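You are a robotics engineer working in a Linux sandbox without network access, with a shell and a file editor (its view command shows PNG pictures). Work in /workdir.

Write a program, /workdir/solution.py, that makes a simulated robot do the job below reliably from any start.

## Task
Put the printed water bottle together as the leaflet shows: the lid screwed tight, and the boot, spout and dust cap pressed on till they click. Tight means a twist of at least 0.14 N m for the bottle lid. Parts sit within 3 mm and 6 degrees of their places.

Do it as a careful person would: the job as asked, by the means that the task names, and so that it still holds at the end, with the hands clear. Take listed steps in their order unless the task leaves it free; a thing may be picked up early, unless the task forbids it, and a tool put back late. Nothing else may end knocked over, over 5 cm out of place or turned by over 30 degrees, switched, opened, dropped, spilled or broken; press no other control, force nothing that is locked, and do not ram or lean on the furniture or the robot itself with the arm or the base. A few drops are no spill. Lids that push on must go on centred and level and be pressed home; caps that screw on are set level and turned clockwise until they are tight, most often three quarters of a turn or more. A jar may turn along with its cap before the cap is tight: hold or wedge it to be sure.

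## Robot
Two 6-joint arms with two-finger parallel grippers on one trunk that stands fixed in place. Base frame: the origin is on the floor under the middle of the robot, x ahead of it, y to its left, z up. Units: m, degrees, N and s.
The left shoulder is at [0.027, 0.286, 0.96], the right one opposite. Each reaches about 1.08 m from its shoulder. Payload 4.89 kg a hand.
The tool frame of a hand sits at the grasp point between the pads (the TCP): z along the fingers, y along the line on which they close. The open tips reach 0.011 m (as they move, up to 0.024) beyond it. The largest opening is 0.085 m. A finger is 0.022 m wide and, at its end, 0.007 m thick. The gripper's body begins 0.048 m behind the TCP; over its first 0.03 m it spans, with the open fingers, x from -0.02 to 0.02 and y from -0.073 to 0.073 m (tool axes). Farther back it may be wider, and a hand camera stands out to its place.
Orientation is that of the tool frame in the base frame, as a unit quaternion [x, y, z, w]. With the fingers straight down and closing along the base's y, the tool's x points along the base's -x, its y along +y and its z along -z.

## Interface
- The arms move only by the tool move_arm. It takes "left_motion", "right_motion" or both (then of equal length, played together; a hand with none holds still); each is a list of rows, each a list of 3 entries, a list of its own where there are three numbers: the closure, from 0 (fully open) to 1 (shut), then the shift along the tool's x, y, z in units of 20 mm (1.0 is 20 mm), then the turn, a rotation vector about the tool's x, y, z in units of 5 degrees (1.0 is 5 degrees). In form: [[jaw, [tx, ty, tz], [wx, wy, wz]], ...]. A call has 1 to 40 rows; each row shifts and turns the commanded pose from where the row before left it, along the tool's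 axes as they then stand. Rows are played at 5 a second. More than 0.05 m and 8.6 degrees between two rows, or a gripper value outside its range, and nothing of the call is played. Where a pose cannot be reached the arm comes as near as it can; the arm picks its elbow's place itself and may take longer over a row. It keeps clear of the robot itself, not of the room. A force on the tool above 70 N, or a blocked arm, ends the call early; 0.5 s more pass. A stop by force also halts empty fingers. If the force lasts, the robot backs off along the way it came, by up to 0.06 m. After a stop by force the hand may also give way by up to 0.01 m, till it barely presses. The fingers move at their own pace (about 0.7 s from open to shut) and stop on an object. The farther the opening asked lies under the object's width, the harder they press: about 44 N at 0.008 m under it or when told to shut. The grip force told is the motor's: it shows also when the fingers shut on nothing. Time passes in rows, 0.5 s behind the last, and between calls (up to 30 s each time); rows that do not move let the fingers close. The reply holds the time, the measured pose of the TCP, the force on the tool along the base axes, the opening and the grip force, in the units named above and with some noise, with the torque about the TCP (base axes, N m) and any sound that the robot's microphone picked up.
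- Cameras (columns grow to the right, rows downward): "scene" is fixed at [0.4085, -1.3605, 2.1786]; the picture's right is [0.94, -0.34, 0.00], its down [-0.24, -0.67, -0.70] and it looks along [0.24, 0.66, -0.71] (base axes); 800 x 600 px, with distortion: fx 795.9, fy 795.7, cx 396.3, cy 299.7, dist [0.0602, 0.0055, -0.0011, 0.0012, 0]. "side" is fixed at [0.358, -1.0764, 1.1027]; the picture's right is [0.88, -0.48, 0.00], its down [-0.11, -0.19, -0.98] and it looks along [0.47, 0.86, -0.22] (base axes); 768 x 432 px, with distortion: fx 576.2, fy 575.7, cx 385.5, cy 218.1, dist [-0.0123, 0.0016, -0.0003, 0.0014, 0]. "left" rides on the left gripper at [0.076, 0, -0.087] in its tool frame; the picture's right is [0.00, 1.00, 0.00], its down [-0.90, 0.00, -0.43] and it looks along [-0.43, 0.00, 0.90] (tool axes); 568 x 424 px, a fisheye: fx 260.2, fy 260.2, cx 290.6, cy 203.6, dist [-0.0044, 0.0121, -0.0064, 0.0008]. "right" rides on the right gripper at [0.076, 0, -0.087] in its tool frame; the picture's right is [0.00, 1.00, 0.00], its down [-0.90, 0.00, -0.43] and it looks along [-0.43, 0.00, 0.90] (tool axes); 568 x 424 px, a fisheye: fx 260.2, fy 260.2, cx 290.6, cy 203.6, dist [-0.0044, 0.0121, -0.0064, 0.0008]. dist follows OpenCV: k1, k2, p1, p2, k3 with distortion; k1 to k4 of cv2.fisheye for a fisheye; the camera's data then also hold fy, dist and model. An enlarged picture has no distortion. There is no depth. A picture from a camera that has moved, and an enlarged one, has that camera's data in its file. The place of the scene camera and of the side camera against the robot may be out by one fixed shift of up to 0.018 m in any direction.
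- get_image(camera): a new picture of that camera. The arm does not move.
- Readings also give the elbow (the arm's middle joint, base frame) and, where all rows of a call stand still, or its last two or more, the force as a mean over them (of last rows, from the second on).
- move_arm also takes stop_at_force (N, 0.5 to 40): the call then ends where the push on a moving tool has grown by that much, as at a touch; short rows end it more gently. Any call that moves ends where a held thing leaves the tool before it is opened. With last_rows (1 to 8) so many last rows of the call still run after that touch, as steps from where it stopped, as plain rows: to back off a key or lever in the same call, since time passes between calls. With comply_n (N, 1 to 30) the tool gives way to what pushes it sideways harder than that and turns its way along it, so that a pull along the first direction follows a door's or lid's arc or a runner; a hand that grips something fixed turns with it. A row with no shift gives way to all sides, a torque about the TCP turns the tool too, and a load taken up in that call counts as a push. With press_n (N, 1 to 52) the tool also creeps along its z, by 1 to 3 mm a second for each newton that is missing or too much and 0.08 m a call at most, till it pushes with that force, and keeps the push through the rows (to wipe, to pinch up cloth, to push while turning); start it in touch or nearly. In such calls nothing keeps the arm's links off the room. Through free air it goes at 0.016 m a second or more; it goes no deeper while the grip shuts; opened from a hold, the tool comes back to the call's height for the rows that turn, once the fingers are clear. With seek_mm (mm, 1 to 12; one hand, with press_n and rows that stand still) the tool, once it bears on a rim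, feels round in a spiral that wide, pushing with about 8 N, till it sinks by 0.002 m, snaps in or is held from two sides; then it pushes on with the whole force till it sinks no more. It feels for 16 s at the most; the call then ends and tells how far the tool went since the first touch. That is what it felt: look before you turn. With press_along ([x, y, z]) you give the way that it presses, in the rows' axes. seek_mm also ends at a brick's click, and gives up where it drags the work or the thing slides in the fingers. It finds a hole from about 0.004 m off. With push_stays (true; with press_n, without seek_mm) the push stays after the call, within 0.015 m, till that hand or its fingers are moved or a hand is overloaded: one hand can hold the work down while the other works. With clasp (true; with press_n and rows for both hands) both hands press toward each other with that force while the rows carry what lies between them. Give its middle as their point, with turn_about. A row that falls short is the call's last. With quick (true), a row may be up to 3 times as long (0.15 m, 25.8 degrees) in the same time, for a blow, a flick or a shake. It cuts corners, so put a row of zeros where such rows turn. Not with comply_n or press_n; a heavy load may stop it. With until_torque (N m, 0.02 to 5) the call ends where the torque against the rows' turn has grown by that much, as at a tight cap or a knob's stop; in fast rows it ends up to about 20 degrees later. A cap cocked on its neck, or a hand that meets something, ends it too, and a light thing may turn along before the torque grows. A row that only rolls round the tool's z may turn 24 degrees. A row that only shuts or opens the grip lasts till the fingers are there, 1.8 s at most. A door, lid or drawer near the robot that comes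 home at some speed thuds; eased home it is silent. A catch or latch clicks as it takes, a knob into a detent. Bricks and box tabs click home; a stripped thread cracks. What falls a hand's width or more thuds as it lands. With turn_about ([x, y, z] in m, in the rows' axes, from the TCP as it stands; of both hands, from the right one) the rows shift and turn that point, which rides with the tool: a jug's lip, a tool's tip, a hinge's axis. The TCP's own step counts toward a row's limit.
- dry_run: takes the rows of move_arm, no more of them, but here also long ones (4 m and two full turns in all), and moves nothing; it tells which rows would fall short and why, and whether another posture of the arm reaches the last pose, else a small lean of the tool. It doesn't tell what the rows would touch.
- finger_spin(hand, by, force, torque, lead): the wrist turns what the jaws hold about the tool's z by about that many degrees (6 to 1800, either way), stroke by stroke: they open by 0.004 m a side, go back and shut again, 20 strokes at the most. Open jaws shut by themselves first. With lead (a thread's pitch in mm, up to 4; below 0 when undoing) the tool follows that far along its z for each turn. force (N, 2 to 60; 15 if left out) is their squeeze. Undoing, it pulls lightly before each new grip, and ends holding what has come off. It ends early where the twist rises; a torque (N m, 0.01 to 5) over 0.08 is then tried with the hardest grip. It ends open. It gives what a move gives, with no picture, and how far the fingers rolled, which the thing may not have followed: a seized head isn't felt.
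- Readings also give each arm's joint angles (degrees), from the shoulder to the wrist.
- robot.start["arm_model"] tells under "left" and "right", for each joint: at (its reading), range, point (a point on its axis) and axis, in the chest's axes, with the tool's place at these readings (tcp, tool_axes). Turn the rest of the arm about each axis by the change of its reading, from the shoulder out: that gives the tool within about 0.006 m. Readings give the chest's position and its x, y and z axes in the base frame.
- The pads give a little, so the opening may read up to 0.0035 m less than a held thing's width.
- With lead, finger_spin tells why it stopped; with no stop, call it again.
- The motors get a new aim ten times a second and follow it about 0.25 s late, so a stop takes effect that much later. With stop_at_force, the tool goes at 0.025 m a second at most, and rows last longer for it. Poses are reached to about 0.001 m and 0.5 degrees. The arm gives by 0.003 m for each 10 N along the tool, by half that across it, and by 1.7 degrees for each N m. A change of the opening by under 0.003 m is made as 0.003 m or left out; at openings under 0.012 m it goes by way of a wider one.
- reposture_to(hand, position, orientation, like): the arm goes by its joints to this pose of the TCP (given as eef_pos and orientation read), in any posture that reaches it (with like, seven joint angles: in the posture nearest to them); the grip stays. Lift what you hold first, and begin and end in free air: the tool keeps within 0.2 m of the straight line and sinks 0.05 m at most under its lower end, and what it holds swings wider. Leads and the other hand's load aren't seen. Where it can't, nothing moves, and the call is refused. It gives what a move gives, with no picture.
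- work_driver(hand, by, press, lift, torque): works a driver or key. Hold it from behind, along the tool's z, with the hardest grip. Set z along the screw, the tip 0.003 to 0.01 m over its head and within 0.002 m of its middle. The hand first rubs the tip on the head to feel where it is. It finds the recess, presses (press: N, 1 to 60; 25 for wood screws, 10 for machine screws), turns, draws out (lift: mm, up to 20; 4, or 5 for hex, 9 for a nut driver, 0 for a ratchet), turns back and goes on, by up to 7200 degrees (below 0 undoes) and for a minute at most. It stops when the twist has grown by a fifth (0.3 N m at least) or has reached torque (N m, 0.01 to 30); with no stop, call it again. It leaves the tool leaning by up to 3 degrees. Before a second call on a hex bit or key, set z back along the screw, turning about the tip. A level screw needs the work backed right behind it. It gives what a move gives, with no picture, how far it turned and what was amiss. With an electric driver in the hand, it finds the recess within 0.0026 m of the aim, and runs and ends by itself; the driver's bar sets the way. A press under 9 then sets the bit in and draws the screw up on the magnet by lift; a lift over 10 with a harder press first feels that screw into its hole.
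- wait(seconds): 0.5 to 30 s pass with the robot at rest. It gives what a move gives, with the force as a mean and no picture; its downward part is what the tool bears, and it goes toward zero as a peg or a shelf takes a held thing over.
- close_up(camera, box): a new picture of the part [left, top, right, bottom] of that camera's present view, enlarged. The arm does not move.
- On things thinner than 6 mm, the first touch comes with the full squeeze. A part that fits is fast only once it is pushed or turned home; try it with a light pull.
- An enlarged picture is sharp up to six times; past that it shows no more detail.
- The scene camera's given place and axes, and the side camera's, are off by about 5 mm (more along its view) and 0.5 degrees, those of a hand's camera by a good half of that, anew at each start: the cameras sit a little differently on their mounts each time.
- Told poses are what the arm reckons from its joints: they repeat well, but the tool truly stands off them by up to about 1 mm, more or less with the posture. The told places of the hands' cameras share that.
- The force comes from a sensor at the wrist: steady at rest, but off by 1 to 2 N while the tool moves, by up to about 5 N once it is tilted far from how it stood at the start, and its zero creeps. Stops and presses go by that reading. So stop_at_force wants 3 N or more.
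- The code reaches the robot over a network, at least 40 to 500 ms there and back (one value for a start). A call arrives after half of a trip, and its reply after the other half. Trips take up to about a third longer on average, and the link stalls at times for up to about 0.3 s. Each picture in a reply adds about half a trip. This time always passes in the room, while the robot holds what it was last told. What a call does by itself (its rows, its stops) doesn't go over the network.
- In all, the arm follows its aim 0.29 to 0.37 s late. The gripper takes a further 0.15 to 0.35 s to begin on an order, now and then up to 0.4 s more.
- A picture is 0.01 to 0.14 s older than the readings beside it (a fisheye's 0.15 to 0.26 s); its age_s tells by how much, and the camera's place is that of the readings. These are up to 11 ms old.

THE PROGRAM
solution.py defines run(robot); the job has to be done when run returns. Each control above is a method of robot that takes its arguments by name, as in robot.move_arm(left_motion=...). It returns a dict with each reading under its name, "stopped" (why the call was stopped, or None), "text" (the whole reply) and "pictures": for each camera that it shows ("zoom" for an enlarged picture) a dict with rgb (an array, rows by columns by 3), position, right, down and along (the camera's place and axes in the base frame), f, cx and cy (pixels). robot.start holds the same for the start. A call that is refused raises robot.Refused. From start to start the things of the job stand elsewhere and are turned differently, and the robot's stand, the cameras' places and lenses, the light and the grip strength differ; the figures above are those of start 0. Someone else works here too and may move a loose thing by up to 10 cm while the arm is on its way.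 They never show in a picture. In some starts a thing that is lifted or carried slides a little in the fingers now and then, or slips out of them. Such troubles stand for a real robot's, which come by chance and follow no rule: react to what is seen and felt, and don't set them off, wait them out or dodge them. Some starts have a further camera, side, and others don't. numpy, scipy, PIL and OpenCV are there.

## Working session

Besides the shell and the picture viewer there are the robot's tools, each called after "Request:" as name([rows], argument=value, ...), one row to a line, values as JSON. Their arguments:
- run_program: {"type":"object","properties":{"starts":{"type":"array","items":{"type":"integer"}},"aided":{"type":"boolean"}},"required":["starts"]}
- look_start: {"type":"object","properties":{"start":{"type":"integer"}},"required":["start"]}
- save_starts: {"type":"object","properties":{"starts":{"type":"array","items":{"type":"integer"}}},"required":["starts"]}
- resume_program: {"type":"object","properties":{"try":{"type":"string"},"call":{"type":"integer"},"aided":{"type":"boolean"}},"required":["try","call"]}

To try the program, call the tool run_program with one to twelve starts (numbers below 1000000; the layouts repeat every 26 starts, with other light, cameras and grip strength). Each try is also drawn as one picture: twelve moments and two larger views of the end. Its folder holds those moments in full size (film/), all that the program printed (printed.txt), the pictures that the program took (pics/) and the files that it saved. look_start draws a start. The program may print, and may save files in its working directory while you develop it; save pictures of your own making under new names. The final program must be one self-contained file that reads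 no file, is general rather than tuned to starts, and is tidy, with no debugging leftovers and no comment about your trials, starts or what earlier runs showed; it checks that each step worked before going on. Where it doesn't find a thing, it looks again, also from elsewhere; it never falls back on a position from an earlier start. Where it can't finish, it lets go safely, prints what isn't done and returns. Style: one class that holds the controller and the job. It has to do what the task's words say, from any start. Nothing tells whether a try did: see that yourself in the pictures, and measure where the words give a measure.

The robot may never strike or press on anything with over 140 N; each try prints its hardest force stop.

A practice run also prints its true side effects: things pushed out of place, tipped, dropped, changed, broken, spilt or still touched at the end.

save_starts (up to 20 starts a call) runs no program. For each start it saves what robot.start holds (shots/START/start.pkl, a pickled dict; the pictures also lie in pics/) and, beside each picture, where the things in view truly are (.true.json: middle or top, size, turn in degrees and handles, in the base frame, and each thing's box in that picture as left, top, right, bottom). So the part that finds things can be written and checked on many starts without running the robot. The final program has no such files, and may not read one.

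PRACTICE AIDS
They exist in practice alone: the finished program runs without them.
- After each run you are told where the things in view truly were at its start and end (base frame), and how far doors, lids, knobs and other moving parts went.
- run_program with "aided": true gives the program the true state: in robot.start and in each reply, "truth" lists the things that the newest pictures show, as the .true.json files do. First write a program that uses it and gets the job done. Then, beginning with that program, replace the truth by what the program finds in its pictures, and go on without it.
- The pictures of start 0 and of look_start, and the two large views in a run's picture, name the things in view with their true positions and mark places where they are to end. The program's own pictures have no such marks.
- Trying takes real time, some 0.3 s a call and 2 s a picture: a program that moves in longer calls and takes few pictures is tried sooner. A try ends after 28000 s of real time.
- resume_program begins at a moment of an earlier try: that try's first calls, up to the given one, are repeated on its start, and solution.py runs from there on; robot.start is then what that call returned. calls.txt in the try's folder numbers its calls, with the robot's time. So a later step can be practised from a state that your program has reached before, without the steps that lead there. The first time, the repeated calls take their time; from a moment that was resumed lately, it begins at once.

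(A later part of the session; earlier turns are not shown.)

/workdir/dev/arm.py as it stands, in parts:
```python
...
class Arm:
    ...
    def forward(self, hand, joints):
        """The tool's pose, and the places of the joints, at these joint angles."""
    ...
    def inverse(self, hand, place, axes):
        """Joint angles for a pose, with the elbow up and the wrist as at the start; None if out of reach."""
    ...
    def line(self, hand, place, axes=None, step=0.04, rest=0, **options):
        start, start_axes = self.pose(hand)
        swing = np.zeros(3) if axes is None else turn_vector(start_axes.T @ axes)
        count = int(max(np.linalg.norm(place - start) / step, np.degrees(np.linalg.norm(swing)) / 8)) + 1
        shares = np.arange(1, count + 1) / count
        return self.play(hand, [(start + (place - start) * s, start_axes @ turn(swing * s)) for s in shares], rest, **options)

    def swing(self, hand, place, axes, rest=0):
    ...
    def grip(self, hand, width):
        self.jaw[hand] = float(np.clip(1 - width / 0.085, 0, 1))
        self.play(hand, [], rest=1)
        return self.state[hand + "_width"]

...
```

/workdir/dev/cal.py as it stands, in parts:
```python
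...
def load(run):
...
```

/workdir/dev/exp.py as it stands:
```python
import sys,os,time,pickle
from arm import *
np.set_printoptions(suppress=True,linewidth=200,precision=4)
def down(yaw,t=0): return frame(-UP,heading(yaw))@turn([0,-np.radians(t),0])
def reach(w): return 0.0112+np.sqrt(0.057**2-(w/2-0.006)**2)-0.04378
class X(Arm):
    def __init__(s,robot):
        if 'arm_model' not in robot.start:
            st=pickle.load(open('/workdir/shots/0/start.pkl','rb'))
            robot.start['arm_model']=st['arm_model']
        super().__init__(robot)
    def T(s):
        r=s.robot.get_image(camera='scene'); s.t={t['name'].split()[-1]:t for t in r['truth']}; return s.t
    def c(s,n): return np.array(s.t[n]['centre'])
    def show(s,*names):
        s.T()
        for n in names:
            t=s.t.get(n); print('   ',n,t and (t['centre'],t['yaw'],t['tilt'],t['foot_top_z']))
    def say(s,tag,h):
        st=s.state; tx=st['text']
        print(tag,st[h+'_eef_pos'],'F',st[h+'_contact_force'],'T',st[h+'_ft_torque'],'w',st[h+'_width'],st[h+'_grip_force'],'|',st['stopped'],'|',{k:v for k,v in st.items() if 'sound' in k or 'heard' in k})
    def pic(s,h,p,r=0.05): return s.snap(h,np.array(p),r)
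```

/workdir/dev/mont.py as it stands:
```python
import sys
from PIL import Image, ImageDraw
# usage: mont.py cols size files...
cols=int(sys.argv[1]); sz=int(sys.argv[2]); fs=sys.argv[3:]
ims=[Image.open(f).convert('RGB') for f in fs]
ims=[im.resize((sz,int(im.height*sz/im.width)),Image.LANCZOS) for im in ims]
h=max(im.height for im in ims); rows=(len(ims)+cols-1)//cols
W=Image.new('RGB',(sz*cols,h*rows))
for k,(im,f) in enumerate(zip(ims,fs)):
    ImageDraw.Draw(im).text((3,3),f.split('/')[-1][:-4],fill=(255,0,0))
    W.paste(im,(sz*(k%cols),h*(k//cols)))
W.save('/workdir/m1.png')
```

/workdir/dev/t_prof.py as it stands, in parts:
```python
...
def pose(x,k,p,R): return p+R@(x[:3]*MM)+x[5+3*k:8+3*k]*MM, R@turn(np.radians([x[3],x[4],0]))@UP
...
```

View /workdir/m1.png

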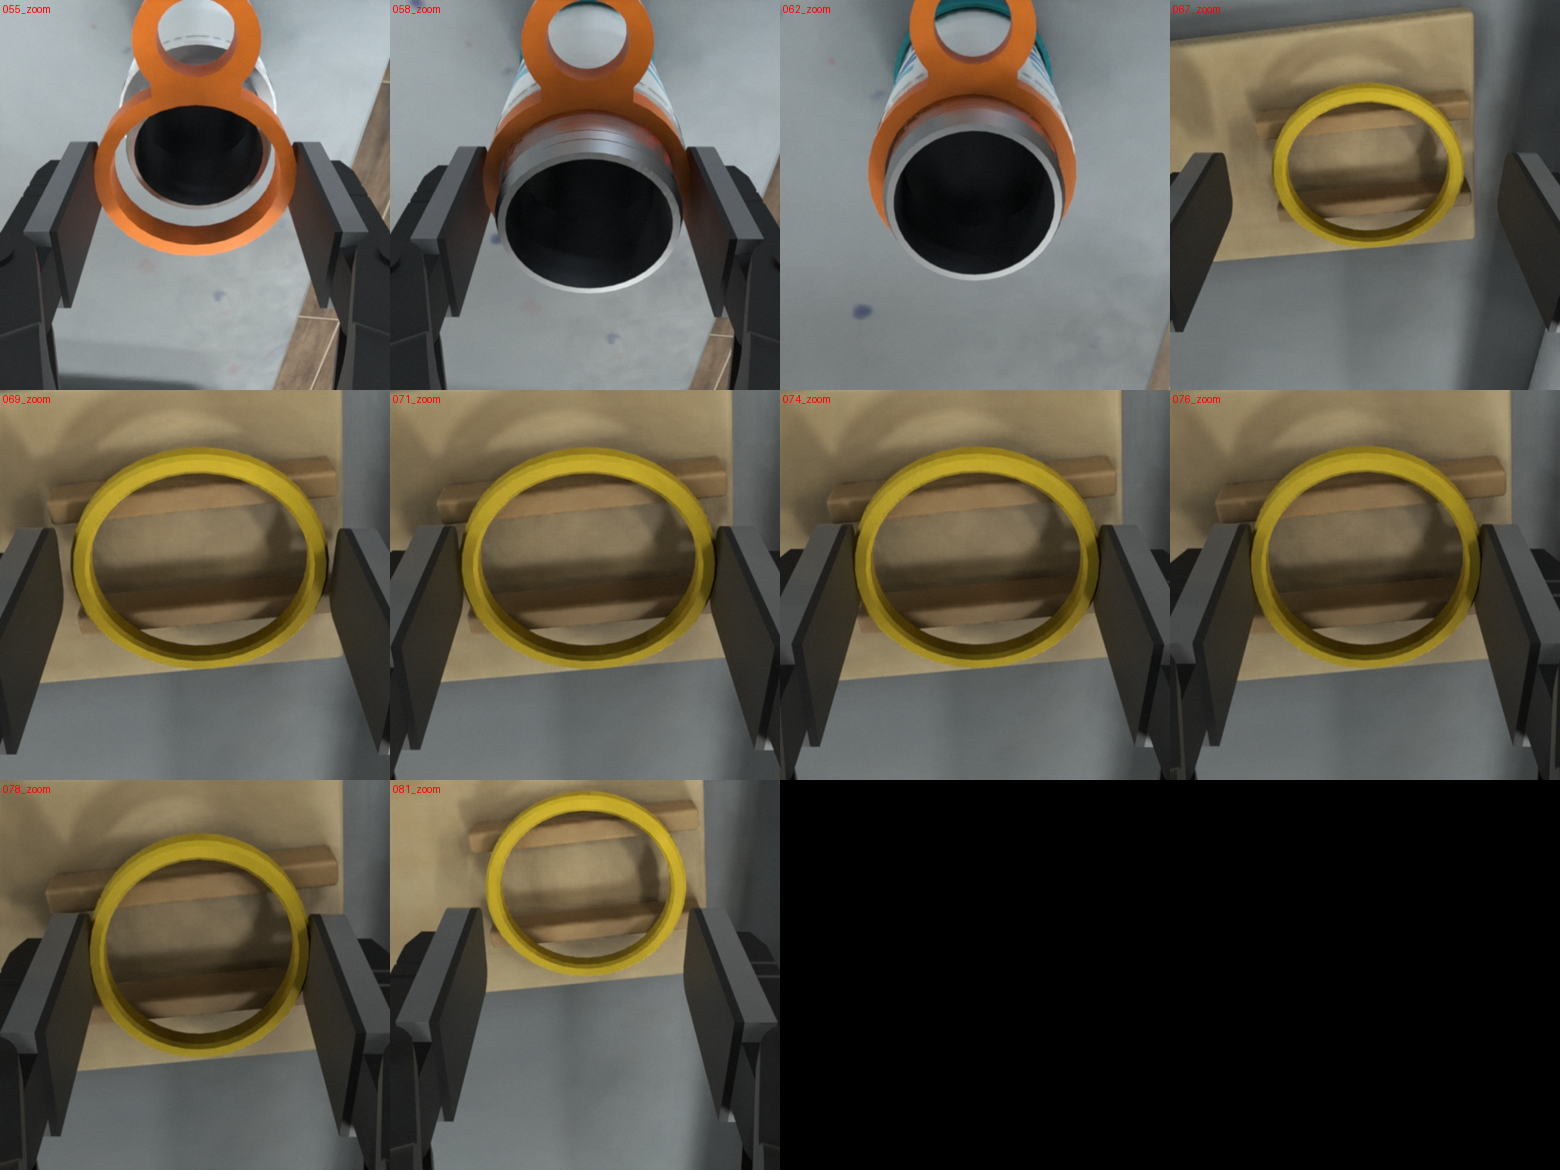

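```bash
cd /workdir; tail -22 runs/016_start0/calls.txt | tr '\n' ';'; cat > solution.py <<'EOF'
import sys
sys.path.insert(0,'/workdir/dev')
from exp import *
W=np.array([0.70,0,0.74])
def run(robot):
    a=X(robot); h='left'; a.grip(h,.07); a.T()
    B=a.c('bottle')
    for depth in (.004,.001):
      for w in (.053,.051,.048):
        a.T(); r=a.c('ring'); R=down(-83); a.swing(h,r+UP*0.05,R); z=0.756-depth+reach(.054)
        a.line(h,np.r_[r[:2],z],stop_at_force=5)
        a.grip(h,w); a.say('ring %.3f %.3f'%(depth,w),h); a.pic(h,r,.04)
        a.line(h,np.r_[r[:2],z+.02],step=.01); a.show('ring'); a.pic(h,r+UP*.02,.04)
        a.line(h,np.r_[r[:2],z],step=.01); a.grip(h,.07)
EOF
```

```text
47 71.9 s close_up;48 73.3 s move_arm;49 74.4 s move_arm;50 74.5 s get_image;51 74.7 s close_up;52 78.7 s move_arm;53 80.9 s move_arm;54 82.4 s move_arm;55 82.5 s close_up;56 84.0 s move_arm;57 84.2 s close_up;58 85.5 s move_arm;59 85.6 s close_up;60 87.2 s move_arm;61 87.2 s close_up;62 88.6 s move_arm;63 88.7 s close_up;64 90.1 s move_arm;65 90.2 s close_up;66 91.1 s move_arm;67 91.3 s get_image;68 91.4 s close_up;
```

Request:
resume_program(try="016_start0", call=66, aided=true)

```text
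start 0: the program ran to its end; ended at 149 s after 62 calls; force stops 0; side effects: none; picture: runs/017_start0/film.png
truly, at the start (base frame, m): bottle boot middle [0.86, -0.106, 0.75], turned -6.0 degrees; carry loop middle [0.891, 0.109, 0.76], turned -83.0 degrees; sealing ring middle [0.869, 0.297, 0.758], turned -83.0 degrees; drinking straw middle [0.873, -0.38, 0.815], turned -88.0 degrees; printed bottle middle [0.879, 0.21, 0.81], turned -83.0 degrees; bottle lid middle [0.827, -0.263, 0.758], turned -111.0 degrees; drinking spout middle [0.903, -0.298, 0.763], turned 81.0 degrees; dust cap middle [0.927, -0.537, 0.766], turned -15.0 degrees; bottle parts board middle [0.881, 0.196, 0.748], turned -83.0 degrees
truly, at the end (base frame, m): bottle boot middle [0.701, -0.001, 0.75], turned -5.0 degrees; carry loop middle [0.703, -0.014, 0.848], turned -83.0 degrees; sealing ring middle [0.866, 0.297, 0.758], turned -77.0 degrees; drinking straw middle [0.873, -0.38, 0.815], turned -88.0 degrees; printed bottle middle [0.701, -0.001, 0.806], turned -82.0 degrees; bottle lid middle [0.827, -0.263, 0.758], turned -111.0 degrees; drinking spout middle [0.903, -0.298, 0.763], turned 81.0 degrees; dust cap middle [0.927, -0.537, 0.766], turned -15.0 degrees; bottle parts board middle [0.881, 0.196, 0.748], turned -83.0 degrees; shirt tote middle [0.852, 0.495, 0.77], turned -90.0 degrees; small green t-shirt middle [0.956, 0.502, 0.776], its own corners (two of the hem, then the upper outer ends) [[0.938, 0.494, 0.765], [0.959, 0.488, 0.745], [0.975, 0.562, 0.745], [0.98, 0.398, 0.752]], the middle of its top edge [1.018, 0.498, 0.745], 20% lying open; small yellow t-shirt middle [0.747, 0.508, 0.775], its own corners (two of the hem,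 then the upper outer ends) [[0.669, 0.501, 0.745], [0.741, 0.511, 0.745], [0.798, 0.407, 0.745], [0.693, 0.583, 0.745]], the middle of its top edge [0.832, 0.483, 0.749], 21% lying open; lid parts board middle [0.874, -0.404, 0.764], turned -88.0 degrees
ring 0.004 0.053 [0.869, 0.2966, 0.7728] F [-0.5, 0.2, 0.2] T [-0.03, -0.08, 0.02] w 0.0532 0.3 | None | {}
    ring ([0.869, 0.295, 0.778], -79.0, 0, [0.775, 0.78])
ring 0.004 0.051 [0.8692, 0.2961, 0.7731] F [-1.0, -0.3, -0.1] T [0.04, -0.15, 0.02] w 0.0517 0.9 | None | {}
    ring ([0.868, 0.296, 0.759], -79.0, 0, [0.756, 0.761])
ring 0.004 0.048 [0.8658, 0.2963, 0.7723] F [0.1, 0.1, 0.5] T [-0.02, 0.01, 0.02] w 0.0488 0.5 | None | {}
    ring ([0.865, 0.296, 0.758], -77.0, 0, [0.756, 0.761])
ring 0.001 0.053 [0.8655, 0.2954, 0.7758] F [0.0, -0.1, -0.5] T [0.0, 0.0, 0.01] w 0.0536 0.7 | None | {}
    ring ([0.864, 0.296, 0.758], -77.0, 0, [0.756, 0.761])
ring 0.001 0.051 [0.867, 0.2971, 0.776] F [0.1, 0.4, -0.6] T [-0.06, 0.01, 0.03] w 0.0517 0.7 | None | {}
    ring ([0.865, 0.296, 0.758], -77.0, 0, [0.756, 0.761])
ring 0.001 0.048 [0.8662, 0.2958, 0.7765] F [-0.1, -0.1, -0.2] T [0.02, -0.02, 0.02] w 0.0485 0.6 | None | {}
    ring ([0.866, 0.297, 0.758], -77.0, 0, [0.756, 0.761])
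```

```bash
cd /workdir; python3 dev/mont.py 4 390 $(ls runs/017_start0/pics/*zoom*.png | tail -12)
```

```text
(no output)
```

View /workdir/m1.png

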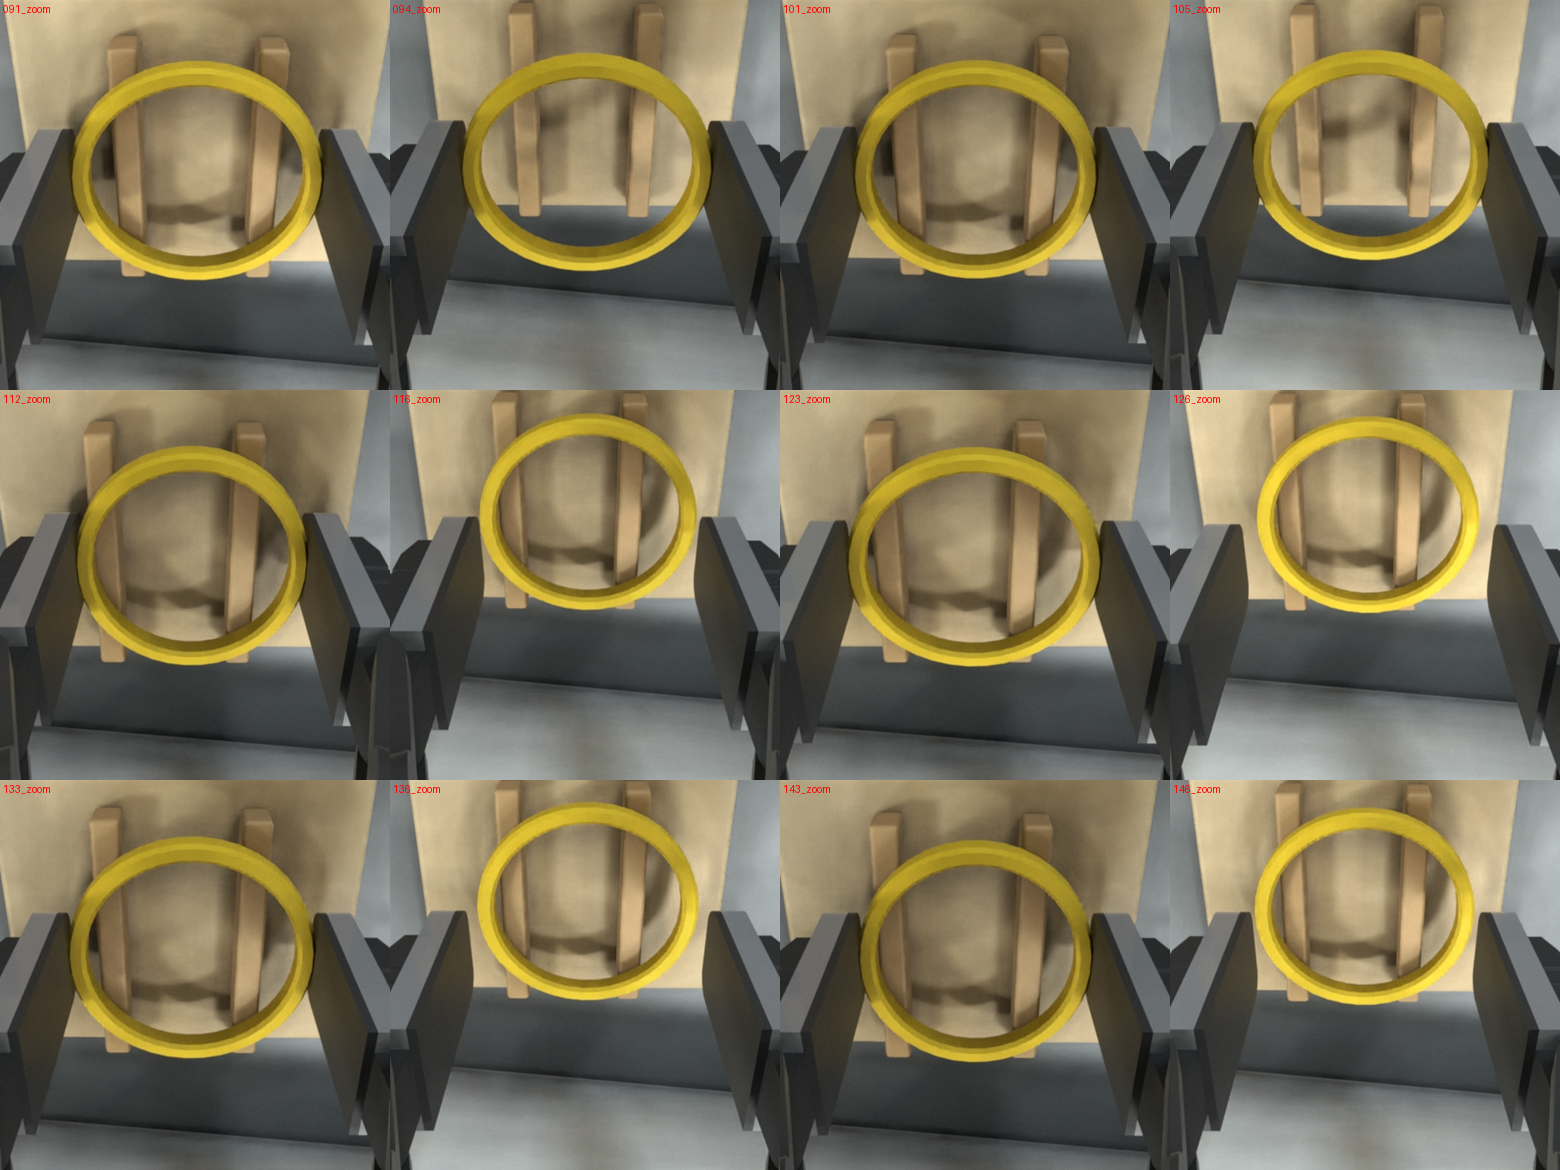

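```bash
cd /workdir; cat > solution.py <<'EOF'
import sys
sys.path.insert(0,'/workdir/dev')
from exp import *
W=np.array([0.70,0,0.74])
def run(robot):
    a=X(robot); h='left'; a.grip(h,.07); a.T()
    B=a.c('bottle'); R=down(-83)
    for depth,w in ((.0065,.053),(.0065,.051),(.0065,.047)):
        a.T(); r=a.c('ring'); a.swing(h,r+UP*0.05,R); z=0.756-depth+reach(.054)
        a.line(h,np.r_[r[:2],z],stop_at_force=5)
        a.grip(h,w); a.say('ring %.3f %.3f'%(depth,w),h)
        a.line(h,np.r_[r[:2],z+.012],step=.01); a.show('ring')
        for i in range(3): robot.wait(seconds=3); a.show('ring')
        a.line(h,np.r_[r[:2],z+.001],step=.01); a.grip(h,.07)
    a.T(); r=a.c('ring'); g=r+R[:,1]*.0237
    a.line(h,r+UP*0.05); a.grip(h,.022); a.line(h,g+UP*.05); z=0.7570+reach(.006)
    a.line(h,np.r_[g[:2],z],stop_at_force=5); a.pic(h,r,.04); a.grip(h,0.0); a.say('wall',h); a.pic(h,r,.04)
    a.line(h,np.r_[g[:2],z+.012],step=.01); a.show('ring'); a.pic(h,r+UP*.012,.04)
    for i in range(3): robot.wait(seconds=3); a.show('ring')
    a.pic(h,r+UP*.012,.04)
EOF
```

```text
(no output)
```

Request:
resume_program(try="016_start0", call=66, aided=true)

```text
start 0: the program ran to its end; ended at 176 s after 62 calls; force stops 0; side effects: wb seal is still touched; picture: runs/018_start0/film.png
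truly, at the start (base frame, m): bottle boot middle [0.86, -0.106, 0.75], turned -6.0 degrees; carry loop middle [0.891, 0.109, 0.76], turned -83.0 degrees; sealing ring middle [0.869, 0.297, 0.758], turned -83.0 degrees; drinking straw middle [0.873, -0.38, 0.815], turned -88.0 degrees; printed bottle middle [0.879, 0.21, 0.81], turned -83.0 degrees; bottle lid middle [0.827, -0.263, 0.758], turned -111.0 degrees; drinking spout middle [0.903, -0.298, 0.763], turned 81.0 degrees; dust cap middle [0.927, -0.537, 0.766], turned -15.0 degrees; bottle parts board middle [0.881, 0.196, 0.748], turned -83.0 degrees
truly, at the end (base frame, m): bottle boot middle [0.701, -0.001, 0.75], turned -5.0 degrees; carry loop middle [0.703, -0.014, 0.848], turned -83.0 degrees; sealing ring middle [0.866, 0.294, 0.771], turned -81.0 degrees; drinking straw middle [0.873, -0.38, 0.815], turned -88.0 degrees; printed bottle middle [0.701, -0.001, 0.806], turned -82.0 degrees; bottle lid middle [0.827, -0.263, 0.758], turned -111.0 degrees; drinking spout middle [0.903, -0.298, 0.763], turned 81.0 degrees; dust cap middle [0.927, -0.537, 0.766], turned -15.0 degrees; bottle parts board middle [0.881, 0.196, 0.748], turned -83.0 degrees; shirt tote middle [0.852, 0.495, 0.77], turned -90.0 degrees; small yellow t-shirt middle [0.747, 0.508, 0.775], its own corners (two of the hem, then the upper outer ends) [[0.669, 0.501, 0.745], [0.741, 0.511, 0.745], [0.798, 0.407, 0.745], [0.693, 0.583, 0.745]], the middle of its top edge [0.832, 0.483, 0.749], 21% lying open; small green t-shirt middle [0.956, 0.502, 0.776], its own corners (two of the hem, then the upper outer ends) [[0.938, 0.494, 0.765], [0.959, 0.488, 0.745], [0.975, 0.562, 0.745], [0.98, 0.398, 0.752]], the middle of its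 top edge [1.018, 0.498, 0.745], 20% lying open; lid parts board middle [0.874, -0.404, 0.764], turned -88.0 degrees
ring 0.006 0.053 [0.8689, 0.2965, 0.7701] F [-0.1, 0.1, -0.3] T [-0.01, -0.02, 0.04] w 0.0532 0.3 | None | {}
    ring ([0.869, 0.296, 0.77], -79.0, 0, [0.767, 0.772])
    ring ([0.869, 0.296, 0.77], -79.0, 0, [0.767, 0.772])
    ring ([0.869, 0.296, 0.77], -79.0, 0, [0.767, 0.772])
    ring ([0.869, 0.296, 0.77], -79.0, 0, [0.767, 0.772])
ring 0.006 0.051 [0.8684, 0.2946, 0.7693] F [0.0, -0.3, -0.1] T [0.04, -0.01, 0.01] w 0.0517 0.8 | None | {}
    ring ([0.869, 0.295, 0.758], -79.0, 0, [0.756, 0.761])
    ring ([0.869, 0.295, 0.758], -79.0, 0, [0.756, 0.761])
    ring ([0.869, 0.295, 0.758], -79.0, 0, [0.756, 0.761])
    ring ([0.869, 0.295, 0.758], -79.0, 0, [0.756, 0.761])
ring 0.006 0.047 [0.8648, 0.2951, 0.7708] F [0.0, -0.2, -0.1] T [0.02, 0.0, 0.02] w 0.0477 0.4 | None | {}
    ring ([0.864, 0.295, 0.763], -78.0, 0, [0.76, 0.766])
    ring ([0.865, 0.295, 0.759], -78.0, 1, [0.756, 0.762])
    ring ([0.865, 0.295, 0.759], -78.0, 1, [0.756, 0.762])
    ring ([0.865, 0.295, 0.759], -78.0, 1, [0.756, 0.762])
wall [0.8416, 0.2921, 0.7815] F [0.3, -0.5, 0.3] T [0.06, 0.01, 0.02] w 0.0061 42.1 | None | {}
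    ring ([0.866, 0.294, 0.771], -81.0, 0, [0.768, 0.773])
    ring ([0.866, 0.294, 0.771], -81.0, 0, [0.768, 0.773])
    ring ([0.866, 0.294, 0.771], -81.0, 0, [0.768, 0.773])
    ring ([0.866, 0.294, 0.771], -81.0, 0, [0.768, 0.773])
```

```bash
cd /workdir; python3 dev/mont.py 4 390 $(ls runs/018_start0/pics/*zoom*.png | tail -4)
```

```text
(no output)
```

View /workdir/m1.png

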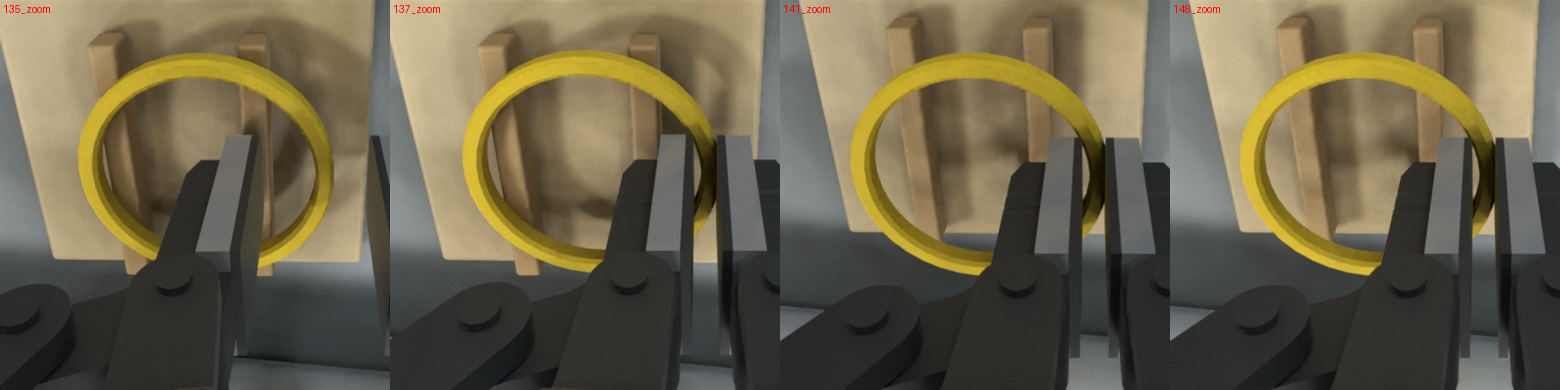

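```bash
cd /workdir; grep move_arm runs/018_start0/calls.txt | tail -2; tail -3 runs/018_start0/calls.txt; cat > solution.py <<'EOF'
import sys
sys.path.insert(0,'/workdir/dev')
from exp import *
W=np.array([0.70,0,0.74])
def run(robot):
    a=X(robot); h='left'; a.jaw[h]=1.0; a.T()
    B=a.c('bottle'); R=a.pose(h)[1]
    a.line(h,a.pose(h)[0]+UP*.115); a.T(); d=a.pose(h)[0]-a.c('ring')
    a.swing(h,np.r_[B[:2],.885]+d,R,rest=1); a.show('ring','bottle')
    p=a.pose(h)[0]+(a.c('bottle')-a.c('ring'))*[1,1,0]; a.line(h,p-UP*0.008,rest=1); a.pic(h,B+UP*.065,.04)
    a.line(h,p-UP*0.03,step=.002,stop_at_force=3); a.say('touch',h); a.show('ring'); a.pic(h,B+UP*.065,.04)
    a.grip(h,.016); a.show('ring'); a.pic(h,B+UP*.065,.04)
    a.line(h,a.pose(h)[0]+UP*.06); a.show('ring'); a.pic(h,B+UP*.065,.04); a.grip(h,.085)
    a.swing(h,np.array([0.55,0.45,1.05]),down(180))
    h='right'; a.show('lid'); l=a.c('lid'); a.swing(h,l+UP*.1,down(180)); a.pic(h,l)
    a.line(h,np.r_[l[:2],.749+reach(.055)],stop_at_force=5); a.grip(h,.052); a.say('lid',h)
    a.line(h,a.pose(h)[0]+UP*.03); a.line(h,np.r_[.75,-.2,.80]); a.line(h,np.r_[.75,-.2,.75],step=.005,stop_at_force=5); a.grip(h,.075); a.line(h,np.r_[.75,-.2,.80]); a.show('lid')
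    l=a.c('lid'); R=down(100); a.swing(h,np.r_[l[:2],.80],R); a.line(h,np.r_[l[:2],.744+reach(.055)]); a.grip(h,.045); a.say('lid',h)
    a.line(h,np.r_[l[:2],.744+reach(.055)+.145]); a.swing(h,np.r_[B[:2],.744+reach(.055)+.145],R,rest=1); a.show('lid','bottle')
    p=a.pose(h)[0]+(a.c('bottle')-a.c('lid'))*[1,1,0]; a.line(h,p-UP*0.008,rest=1)
    a.line(h,p-UP*0.04,step=.002,stop_at_force=4); a.say('touch',h); a.show('lid','ring','loop','bottle'); print(a.state['text'])
EOF
```

```text
117 163.3 s move_arm
119 164.6 s move_arm
126 176.1 s wait
127 176.2 s get_image
128 176.3 s close_up
```

Request:
resume_program(try="018_start0", call=119, aided=true)

```text
start 0: the program ran to its end; ended at 212 s after 38 calls; force stops 0; side effects: wb lid is still touched; picture: runs/019_start0/film.png
truly, at the start (base frame, m): bottle boot middle [0.86, -0.106, 0.75], turned -6.0 degrees; carry loop middle [0.891, 0.109, 0.76], turned -83.0 degrees; sealing ring middle [0.869, 0.297, 0.758], turned -83.0 degrees; drinking straw middle [0.873, -0.38, 0.815], turned -88.0 degrees; printed bottle middle [0.879, 0.21, 0.81], turned -83.0 degrees; bottle lid middle [0.827, -0.263, 0.758], turned -111.0 degrees; drinking spout middle [0.903, -0.298, 0.763], turned 81.0 degrees; dust cap middle [0.927, -0.537, 0.766], turned -15.0 degrees; bottle parts board middle [0.881, 0.196, 0.748], turned -83.0 degrees
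truly, at the end (base frame, m): bottle boot middle [0.701, -0.001, 0.75], turned -4.0 degrees; carry loop middle [0.702, -0.014, 0.848], turned -84.0 degrees; sealing ring middle [0.64, 0.053, 0.742], turned 144.0 degrees; drinking straw middle [0.873, -0.38, 0.815], turned -88.0 degrees; printed bottle middle [0.701, -0.001, 0.806], turned -82.0 degrees; bottle lid middle [0.701, -0.001, 0.879], turned -106.0 degrees; drinking spout middle [0.903, -0.298, 0.763], turned 81.0 degrees; dust cap middle [0.927, -0.537, 0.766], turned -15.0 degrees; bottle parts board middle [0.881, 0.196, 0.748], turned -83.0 degrees; small yellow t-shirt middle [0.747, 0.508, 0.775], its own corners (two of the hem, then the upper outer ends) [[0.669, 0.501, 0.745], [0.741, 0.511, 0.745], [0.798, 0.407, 0.745], [0.693, 0.583, 0.745]], the middle of its top edge [0.832, 0.483, 0.749], 21% lying open; shirt tote middle [0.852, 0.495, 0.77], turned -90.0 degrees
    ring ([0.682, 0.018, 0.845], 5.0, 82, [0.814, 0.877])
    bottle ([0.701, -0.001, 0.806], -82.0, 0, [0.744, 0.868])
touch [0.6969, -0.0223, 0.8917] F [-0.3, -0.2, 0.8] T [0.04, -0.03, 0.02] w 0.0 35.3 | stopped in row 7 (left hand): the force on the tool changed by as much as was asked; the commanded pose now lies on the row's line, as far along as the tool got | {}
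    ring ([0.64, 0.053, 0.744], 144.0, 178, [0.741, 0.748])
    ring ([0.64, 0.053, 0.742], 144.0, 180, [0.74, 0.745])
    ring ([0.64, 0.053, 0.742], 144.0, 180, [0.74, 0.745])
    lid ([0.827, -0.263, 0.758], -111.0, 10, [0.738, 0.778])
lid [0.8267, -0.262, 0.7696] F [-0.2, 0.2, 3.0] T [-0.04, 0.04, 0.01] w 0.0564 17.5 | None | {}
    lid ([0.756, -0.197, 0.753], -110.0, 0, [0.74, 0.767])
lid [0.7553, -0.1969, 0.7643] F [-0.3, 0.1, 0.6] T [-0.01, -0.01, 0.0] w 0.0547 40.5 | None | {}
    lid ([0.701, 0.0, 0.898], -106.0, 0, [0.885, 0.912])
    bottle ([0.701, -0.001, 0.806], -82.0, 0, [0.744, 0.868])
touch [0.7017, -0.0014, 0.8899] F [-0.4, 0.7, 0.7] T [-0.05, -0.04, 0.01] w 0.0543 37.8 | stopped in row 8 (right hand): the force on the tool changed by as much as was asked; the commanded pose now lies on the row's line, as far along as the tool got | {}
    lid ([0.701, -0.001, 0.879], -106.0, 0, [0.865, 0.893])
    ring ([0.64, 0.053, 0.742], 144.0, 180, [0.74, 0.745])
    loop ([0.702, -0.014, 0.848], -84.0, 0, [0.844, 0.852])
    bottle ([0.701, -0.001, 0.806], -82.0, 0, [0.744, 0.868])
clock: 211.7
left_eef_pos: [0.5502, 0.4496, 1.0496]
left_orientation: [-0.002, 1.0, 0.001, 0.001]
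left_contact_force: [-0.2, -0.3, 0.1]
left_ft_torque: [0.02, -0.04, -0.01]
left_width: 0.0851
left_grip_force: 0.0
left_joint angles: [-19.2, -1.2, 0.0, 105.0, 103.9, 90.0, -19.0]
left_elbow: [0.0541, 0.41, 1.3851]
right_eef_pos: [0.7017, -0.0014, 0.8899]
right_orientation: [0.642, 0.767, 0.0, -0.001]
right_contact_force: [-0.4, 0.7, 0.7]
right_ft_torque: [-0.05, -0.04, 0.01]
right_width: 0.0543
right_grip_force: 37.8
right_joint angles: [23.0, 42.7, 0.0, 68.2, 110.9, 89.9, 102.9]
right_elbow: [0.3228, -0.3009, 1.2722]
right joints allow a turn about the tool's z of: [70.0, -270.0]
chest position: [-0.0, 0.0, 0.96]
chest axes: [[1.0, 0.0, 0.0], [0.0, 1.0, 0.0], [0.0, 0.0, 1.0]]
stopped in row 8 (right hand): the force on the tool changed by as much as was asked; the commanded pose now lies on the row's line, as far along as the tool got
```

```bash
cd /workdir; python3 dev/mont.py 5 312 $(ls runs/019_start0/pics/*zoom*.png | tail -5);  grep move_arm runs/019_start0/calls.txt | tail -2
```

```text
155 209.5 s move_arm
156 211.7 s move_arm
```

View /workdir/m1.png

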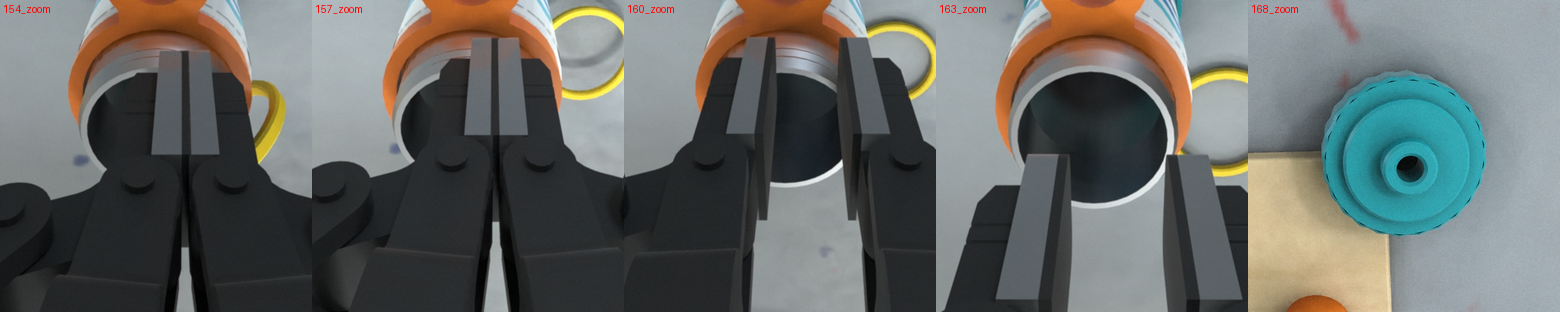

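```bash
cd /workdir; sed -n 118,135p runs/019_start0/calls.txt; ls runs/019_start0/film; head -c 600 runs/019_start0/printed.txt; cat > solution.py <<'EOF'
import sys
sys.path.insert(0,'/workdir/dev')
from exp import *
W=np.array([0.70,0,0.74])
def run(robot):
    a=X(robot); h='left'; a.jaw[h]=1.0; a.T()
    B=a.c('bottle'); R=a.pose(h)[1]
    a.line(h,a.pose(h)[0]+UP*.115); a.say('up',h); a.show('ring'); d=a.pose(h)[0]-a.c('ring'); a.pic(h,a.c('ring'),.04)
    p0=a.pose(h)[0]; p1=np.r_[B[:2],.885]+d
    for s in np.linspace(0,1,7)[1:]:
        a.line(h,p0+(p1-p0)*s); a.say('way',h); a.show('ring'); print(a.pose(h)[0]-a.c('ring')); a.pic(h,a.pose(h)[0]-d,.04)
    a.swing(h,p0,R); a.say('back',h); a.show('ring')
    a.swing(h,p1,R); a.say('swing',h); a.show('ring')
EOF
```

```text
118 163.4 s close_up
119 164.6 s move_arm
120 164.7 s get_image
121 166.1 s move_arm
122 166.2 s get_image
123 169.0 s move_arm
124 169.1 s get_image
125 170.3 s move_arm
126 170.4 s close_up
127 172.4 s move_arm
128 172.6 s get_image
129 172.8 s close_up
130 174.1 s move_arm
131 174.2 s get_image
132 174.4 s close_up
133 175.5 s move_arm
134 175.6 s get_image
135 175.8 s close_up
00_90s.png
01_105s.png
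02_119s.png
03_135s.png
04_154s.png
05_165s.png
06_166s.png
07_173s.png
08_176s.png
09_192s.png
10_208s.png
11_212s.png
    ring ([0.682, 0.018, 0.845], 5.0, 82, [0.814, 0.877])
    bottle ([0.701, -0.001, 0.806], -82.0, 0, [0.744, 0.868])
touch [0.6969, -0.0223, 0.8917] F [-0.3, -0.2, 0.8] T [0.04, -0.03, 0.02] w 0.0 35.3 | stopped in row 7 (left hand): the force on the tool changed by as much as was asked; the commanded pose now lies on the row's line, as far along as the tool got | {}
    ring ([0.64, 0.053, 0.744], 144.0, 178, [0.741, 0.748])
    ring ([0.64, 0.053, 0.742], 144.0, 180, [0.74, 0.745])
    ring ([0.64, 0.053, 0.742], 144.0, 180, [0.74, 0.745])
    lid ([0.827, -0.263, 0.758], -111.0, 10, [0.7
```

Request:
resume_program(try="018_start0", call=119, aided=true)

```text
start 0: the program ran to its end; ended at 179 s after 26 calls; force stops 0; side effects: none; picture: runs/020_start0/film.png
truly, at the start (base frame, m): bottle boot middle [0.86, -0.106, 0.75], turned -6.0 degrees; carry loop middle [0.891, 0.109, 0.76], turned -83.0 degrees; sealing ring middle [0.869, 0.297, 0.758], turned -83.0 degrees; drinking straw middle [0.873, -0.38, 0.815], turned -88.0 degrees; printed bottle middle [0.879, 0.21, 0.81], turned -83.0 degrees; bottle lid middle [0.827, -0.263, 0.758], turned -111.0 degrees; drinking spout middle [0.903, -0.298, 0.763], turned 81.0 degrees; dust cap middle [0.927, -0.537, 0.766], turned -15.0 degrees; bottle parts board middle [0.881, 0.196, 0.748], turned -83.0 degrees
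truly, at the end (base frame, m): bottle boot middle [0.701, -0.001, 0.75], turned -5.0 degrees; carry loop middle [0.703, -0.014, 0.848], turned -83.0 degrees; sealing ring middle [0.71, 0.138, 0.742], turned 127.0 degrees; drinking straw middle [0.873, -0.38, 0.815], turned -88.0 degrees; printed bottle middle [0.701, -0.001, 0.806], turned -82.0 degrees; bottle lid middle [0.827, -0.263, 0.758], turned -111.0 degrees; drinking spout middle [0.903, -0.298, 0.763], turned 81.0 degrees; dust cap middle [0.927, -0.537, 0.766], turned -15.0 degrees; bottle parts board middle [0.881, 0.196, 0.748], turned -83.0 degrees; lid parts board middle [0.874, -0.404, 0.764], turned -88.0 degrees
up [0.8416, 0.2922, 0.9083] F [0.0, -0.1, -0.2] T [0.02, -0.01, -0.01] w 0.0061 41.8 | None | {}
    ring ([0.865, 0.294, 0.885], -81.0, 0, [0.883, 0.888])
way [0.814, 0.2427, 0.9085] F [0.1, -0.2, -0.3] T [0.02, 0.04, 0.01] w 0.0061 42.0 | None | {}
    ring ([0.838, 0.244, 0.886], -81.0, 0, [0.883, 0.888])
[-0.024  -0.0013  0.0225]
way [0.7873, 0.1934, 0.9078] F [0.8, -0.1, -0.2] T [0.01, 0.1, 0.01] w 0.0061 42.0 | None | {}
    ring ([0.811, 0.195, 0.885], -81.0, 0, [0.882, 0.887])
[-0.0237 -0.0016  0.0228]
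way [0.759, 0.1454, 0.9077] F [0.5, -0.2, 0.2] T [0.02, 0.06, 0.01] w 0.0061 41.8 | None | {}
    ring ([0.783, 0.147, 0.885], -81.0, 0, [0.883, 0.888])
[-0.024  -0.0016  0.0227]
way [0.7324, 0.0956, 0.9093] F [0.3, -0.2, -0.6] T [0.04, 0.04, 0.01] w 0.0061 41.9 | None | {}
    ring ([0.756, 0.097, 0.886], -81.0, 0, [0.884, 0.889])
[-0.0236 -0.0014  0.0233]
way [0.7046, 0.0463, 0.9075] F [0.0, -0.3, -0.8] T [0.04, 0.02, 0.02] w 0.0 35.2 | None | {'heard': 'thud'}
    ring ([0.692, 0.117, 0.811], -6.0, 24, [0.794, 0.829])
[ 0.0126 -0.0707  0.0965]
way [0.7015, 0.041, 0.9074] F [0.1, -0.1, -0.8] T [0.01, 0.02, 0.01] w 0.0 35.3 | stopped in row 1 (left hand): the held thing left the tool; the commanded pose is now the measured one | {}
    ring ([0.71, 0.138, 0.742], 127.0, 0, [0.74, 0.745])
[-0.0085 -0.097   0.1654]
back [0.842, 0.2925, 0.9088] F [-0.4, -0.8, -1.2] T [0.09, -0.08, 0.0] w 0.0 35.0 | None | {}
    ring ([0.71, 0.138, 0.742], 127.0, 0, [0.74, 0.745])
swing [0.6767, -0.0037, 0.9066] F [0.4, 0.4, -0.8] T [-0.07, 0.06, 0.0] w 0.0 35.5 | None | {}
    ring ([0.71, 0.138, 0.742], 127.0, 0, [0.74, 0.745])
```

```bash
cd /workdir; grep move_arm runs/020_start0/calls.txt | tail -1; cat > solution.py <<'EOF'
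import sys
sys.path.insert(0,'/workdir/dev')
from exp import *
W=np.array([0.70,0,0.74])
def run(robot):
    a=X(robot); h='left'; a.jaw[h]=1.0; a.T()
    B=a.c('bottle'); R=down(90)
    for ask in (0.0,0.004,0.0):
        a.T(); r=a.c('ring'); g=r+R[:,1]*.0237
        a.grip(h,.022); a.swing(h,np.r_[g[:2],.91],R); z=0.7410+reach(.006)
        a.line(h,np.r_[g[:2],z+.02]); a.line(h,np.r_[g[:2],z],stop_at_force=5); a.grip(h,ask); a.say('wall',h)
        a.line(h,np.r_[g[:2],.91])
        for i in range(6):
            a.line(h,np.r_[.72,(.35,.12)[i%2],.91]); a.say('way',h)
            if a.state[h+'_width']<.0045: break
        else:
            a.show('ring'); print(a.pose(h)[0]-a.c('ring'))
            a.line(h,np.r_[.72,.14,z+.02]); a.line(h,np.r_[.72,.14,z],stop_at_force=5); a.grip(h,.022); a.line(h,np.r_[.72,.14,.91])
        robot.wait(seconds=1)
EOF
```

```text
144 178.8 s move_arm
```

Request:
resume_program(try="020_start0", call=144, aided=true)

```text
start 0: the program ran to its end; ended at 256 s after 45 calls; force stops 1, the hardest at 84 N; side effects: none; picture: runs/021_start0/film.png
truly, at the start (base frame, m): bottle boot middle [0.86, -0.106, 0.75], turned -6.0 degrees; carry loop middle [0.891, 0.109, 0.76], turned -83.0 degrees; sealing ring middle [0.869, 0.297, 0.758], turned -83.0 degrees; drinking straw middle [0.873, -0.38, 0.815], turned -88.0 degrees; printed bottle middle [0.879, 0.21, 0.81], turned -83.0 degrees; bottle lid middle [0.827, -0.263, 0.758], turned -111.0 degrees; drinking spout middle [0.903, -0.298, 0.763], turned 81.0 degrees; dust cap middle [0.927, -0.537, 0.766], turned -15.0 degrees; bottle parts board middle [0.881, 0.196, 0.748], turned -83.0 degrees
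truly, at the end (base frame, m): bottle boot middle [0.708, 0.009, 0.75], turned -14.0 degrees; carry loop middle [0.767, 0.218, 0.744], turned -150.0 degrees; sealing ring middle [0.697, 0.141, 0.742], turned -27.0 degrees; drinking straw middle [0.873, -0.38, 0.815], turned -88.0 degrees; printed bottle middle [0.708, 0.009, 0.806], turned -91.0 degrees; bottle lid middle [0.827, -0.263, 0.758], turned -111.0 degrees; drinking spout middle [0.903, -0.298, 0.763], turned 81.0 degrees; dust cap middle [0.927, -0.537, 0.766], turned -15.0 degrees; bottle parts board middle [0.881, 0.196, 0.748], turned -83.0 degrees; small yellow t-shirt middle [0.747, 0.508, 0.775], its own corners (two of the hem, then the upper outer ends) [[0.669, 0.501, 0.745], [0.741, 0.511, 0.745], [0.798, 0.407, 0.745], [0.693, 0.583, 0.745]], the middle of its top edge [0.832, 0.483, 0.749], 21% lying open; shirt tote middle [0.852, 0.495, 0.77], turned -90.0 degrees; lid parts board middle [0.874, -0.404, 0.764], turned -88.0 degrees
wall [0.7096, -0.0533, 0.8733] F [-0.4, -0.7, 1.2] T [-0.05, -0.03, 0.01] w 0.0055 41.7 | None | {}
way [0.7208, 0.3493, 0.91] F [0.0, 0.0, -1.0] T [-0.03, -0.02, 0.02] w 0.0055 41.5 | None | {}
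way [0.7204, 0.1201, 0.9105] F [-0.1, -0.1, -0.7] T [-0.01, -0.01, 0.01] w 0.0055 42.2 | None | {}
way [0.7199, 0.2849, 0.9098] F [-0.2, -0.6, -0.3] T [0.09, -0.05, 0.0] w 0.0 35.6 | stopped in row 5 (left hand): the held thing left the tool; the commanded pose is now the measured one | {'heard': 'thud'}
wall [0.6793, -0.04, 0.7657] F [-0.3, -0.1, 0.1] T [-0.02, -0.05, 0.02] w 0.0061 7.8 | None | {}
way [0.7195, 0.3484, 0.9098] F [0.1, -0.3, 0.2] T [0.02, 0.01, -0.01] w 0.0061 8.3 | None | {}
way [0.7206, 0.1213, 0.9096] F [-0.1, 0.0, 0.1] T [-0.02, -0.04, 0.01] w 0.0061 7.8 | None | {}
way [0.7185, 0.3495, 0.9108] F [0.5, 0.0, -0.4] T [-0.01, 0.04, 0.0] w 0.0061 8.4 | None | {}
way [0.7217, 0.1201, 0.9086] F [0.2, 0.0, -0.4] T [-0.04, 0.02, 0.0] w 0.0061 8.4 | None | {}
way [0.7187, 0.3497, 0.9104] F [-0.1, -0.6, -0.2] T [0.09, -0.04, 0.0] w 0.0061 8.0 | None | {}
way [0.7213, 0.1197, 0.9085] F [0.3, 0.5, 0.1] T [-0.08, 0.03, -0.01] w 0.004 0.1 | stopped in row 6 (left hand): the held thing left the tool; the commanded pose is now the measured one | {'heard': 'thud'}
wall [0.7604, 0.1004, 0.7652] F [0.1, 0.0, 0.0] T [-0.04, 0.0, 0.01] w 0.0061 43.1 | None | {}
way [0.7185, 0.3501, 0.9103] F [0.1, 0.3, -0.3] T [-0.05, -0.01, -0.02] w 0.0061 42.3 | None | {}
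way [0.7211, 0.1191, 0.9094] F [0.2, 0.7, -0.6] T [-0.12, 0.02, 0.0] w 0.0061 42.5 | None | {}
way [0.7194, 0.3511, 0.9113] F [0.3, -0.2, -0.2] T [0.01, 0.01, -0.01] w 0.0061 42.4 | None | {}
way [0.721, 0.1193, 0.9089] F [-0.7, -0.3, -0.9] T [0.01, -0.11, 0.0] w 0.0061 42.2 | None | {}
way [0.72, 0.3508, 0.9106] F [-0.5, -0.4, -0.7] T [0.04, -0.09, -0.01] w 0.0061 42.3 | None | {}
way [0.7206, 0.1187, 0.9089] F [-0.1, 0.4, -0.8] T [-0.09, 0.0, 0.0] w 0.0061 42.3 | None | {}
    ring ([0.697, 0.119, 0.886], -27.0, 180, [0.884, 0.889])
[ 0.0236 -0.0003  0.0229]
```

```bash
cd /workdir; sed -n 143,156p runs/021_start0/calls.txt; ls runs/021_start0 runs/021_start0/film; cat > /tmp/t.py <<'EOF'
import sys,pickle
sys.path.insert(0,'/workdir/dev')
from exp import *
class R: pass
r=R(); r.start=pickle.load(open('/workdir/shots/0/start.pkl','rb'))
a=X(r)
q0=a.inverse('left',np.array([0.6767,-0.0037,0.9066]),down(-83)); print(np.degrees(q0))
q1=a.inverse('left',np.array([0.733,0.138,0.91]),down(90)); print(np.degrees(q1))
print(np.degrees(a.arms['left'].range))
for s in np.linspace(0,1,6): print(a.forward('left',q0+(q1-q0)*s)[0])
EOF
python3 /tmp/t.py
```

```text
143 176.9 s get_image
144 179.3 s move_arm
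145 179.4 s get_image
146 179.6 s get_image
147 180.9 s move_arm
148 186.2 s move_arm
149 188.0 s move_arm
150 189.2 s move_arm
151 190.5 s move_arm
152 191.4 s move_arm
153 195.0 s move_arm
154 197.8 s move_arm
155 199.2 s move_arm
156 200.8 s wait
runs/021_start0:
calls.txt
film
film.png
pics
printed.txt
solution.py

runs/021_start0/film:
00_163s.png
01_173s.png
02_179s.png
03_180s.png
04_189s.png
05_199s.png
06_214s.png
07_226s.png
08_227s.png
09_240s.png
10_248s.png
11_256s.png
[ 24.1558  39.3932  71.5051 110.8926  89.9998 121.1787]
[ 12.1338  36.7515  75.5115 112.2573  89.9998 -77.8433]
[[-170.  170.]
 [ -95.  112.]
 [   2.  164.]
 [ -66.  273.]
 [-170.  170.]
 [-175.  175.]]
[ 0.6767 -0.0037  0.9066]
[0.6905 0.0239 0.9073]
[0.703 0.052 0.908]
[0.7143 0.0804 0.9087]
[0.7243 0.1091 0.9094]
[0.733 0.138 0.91 ]
```

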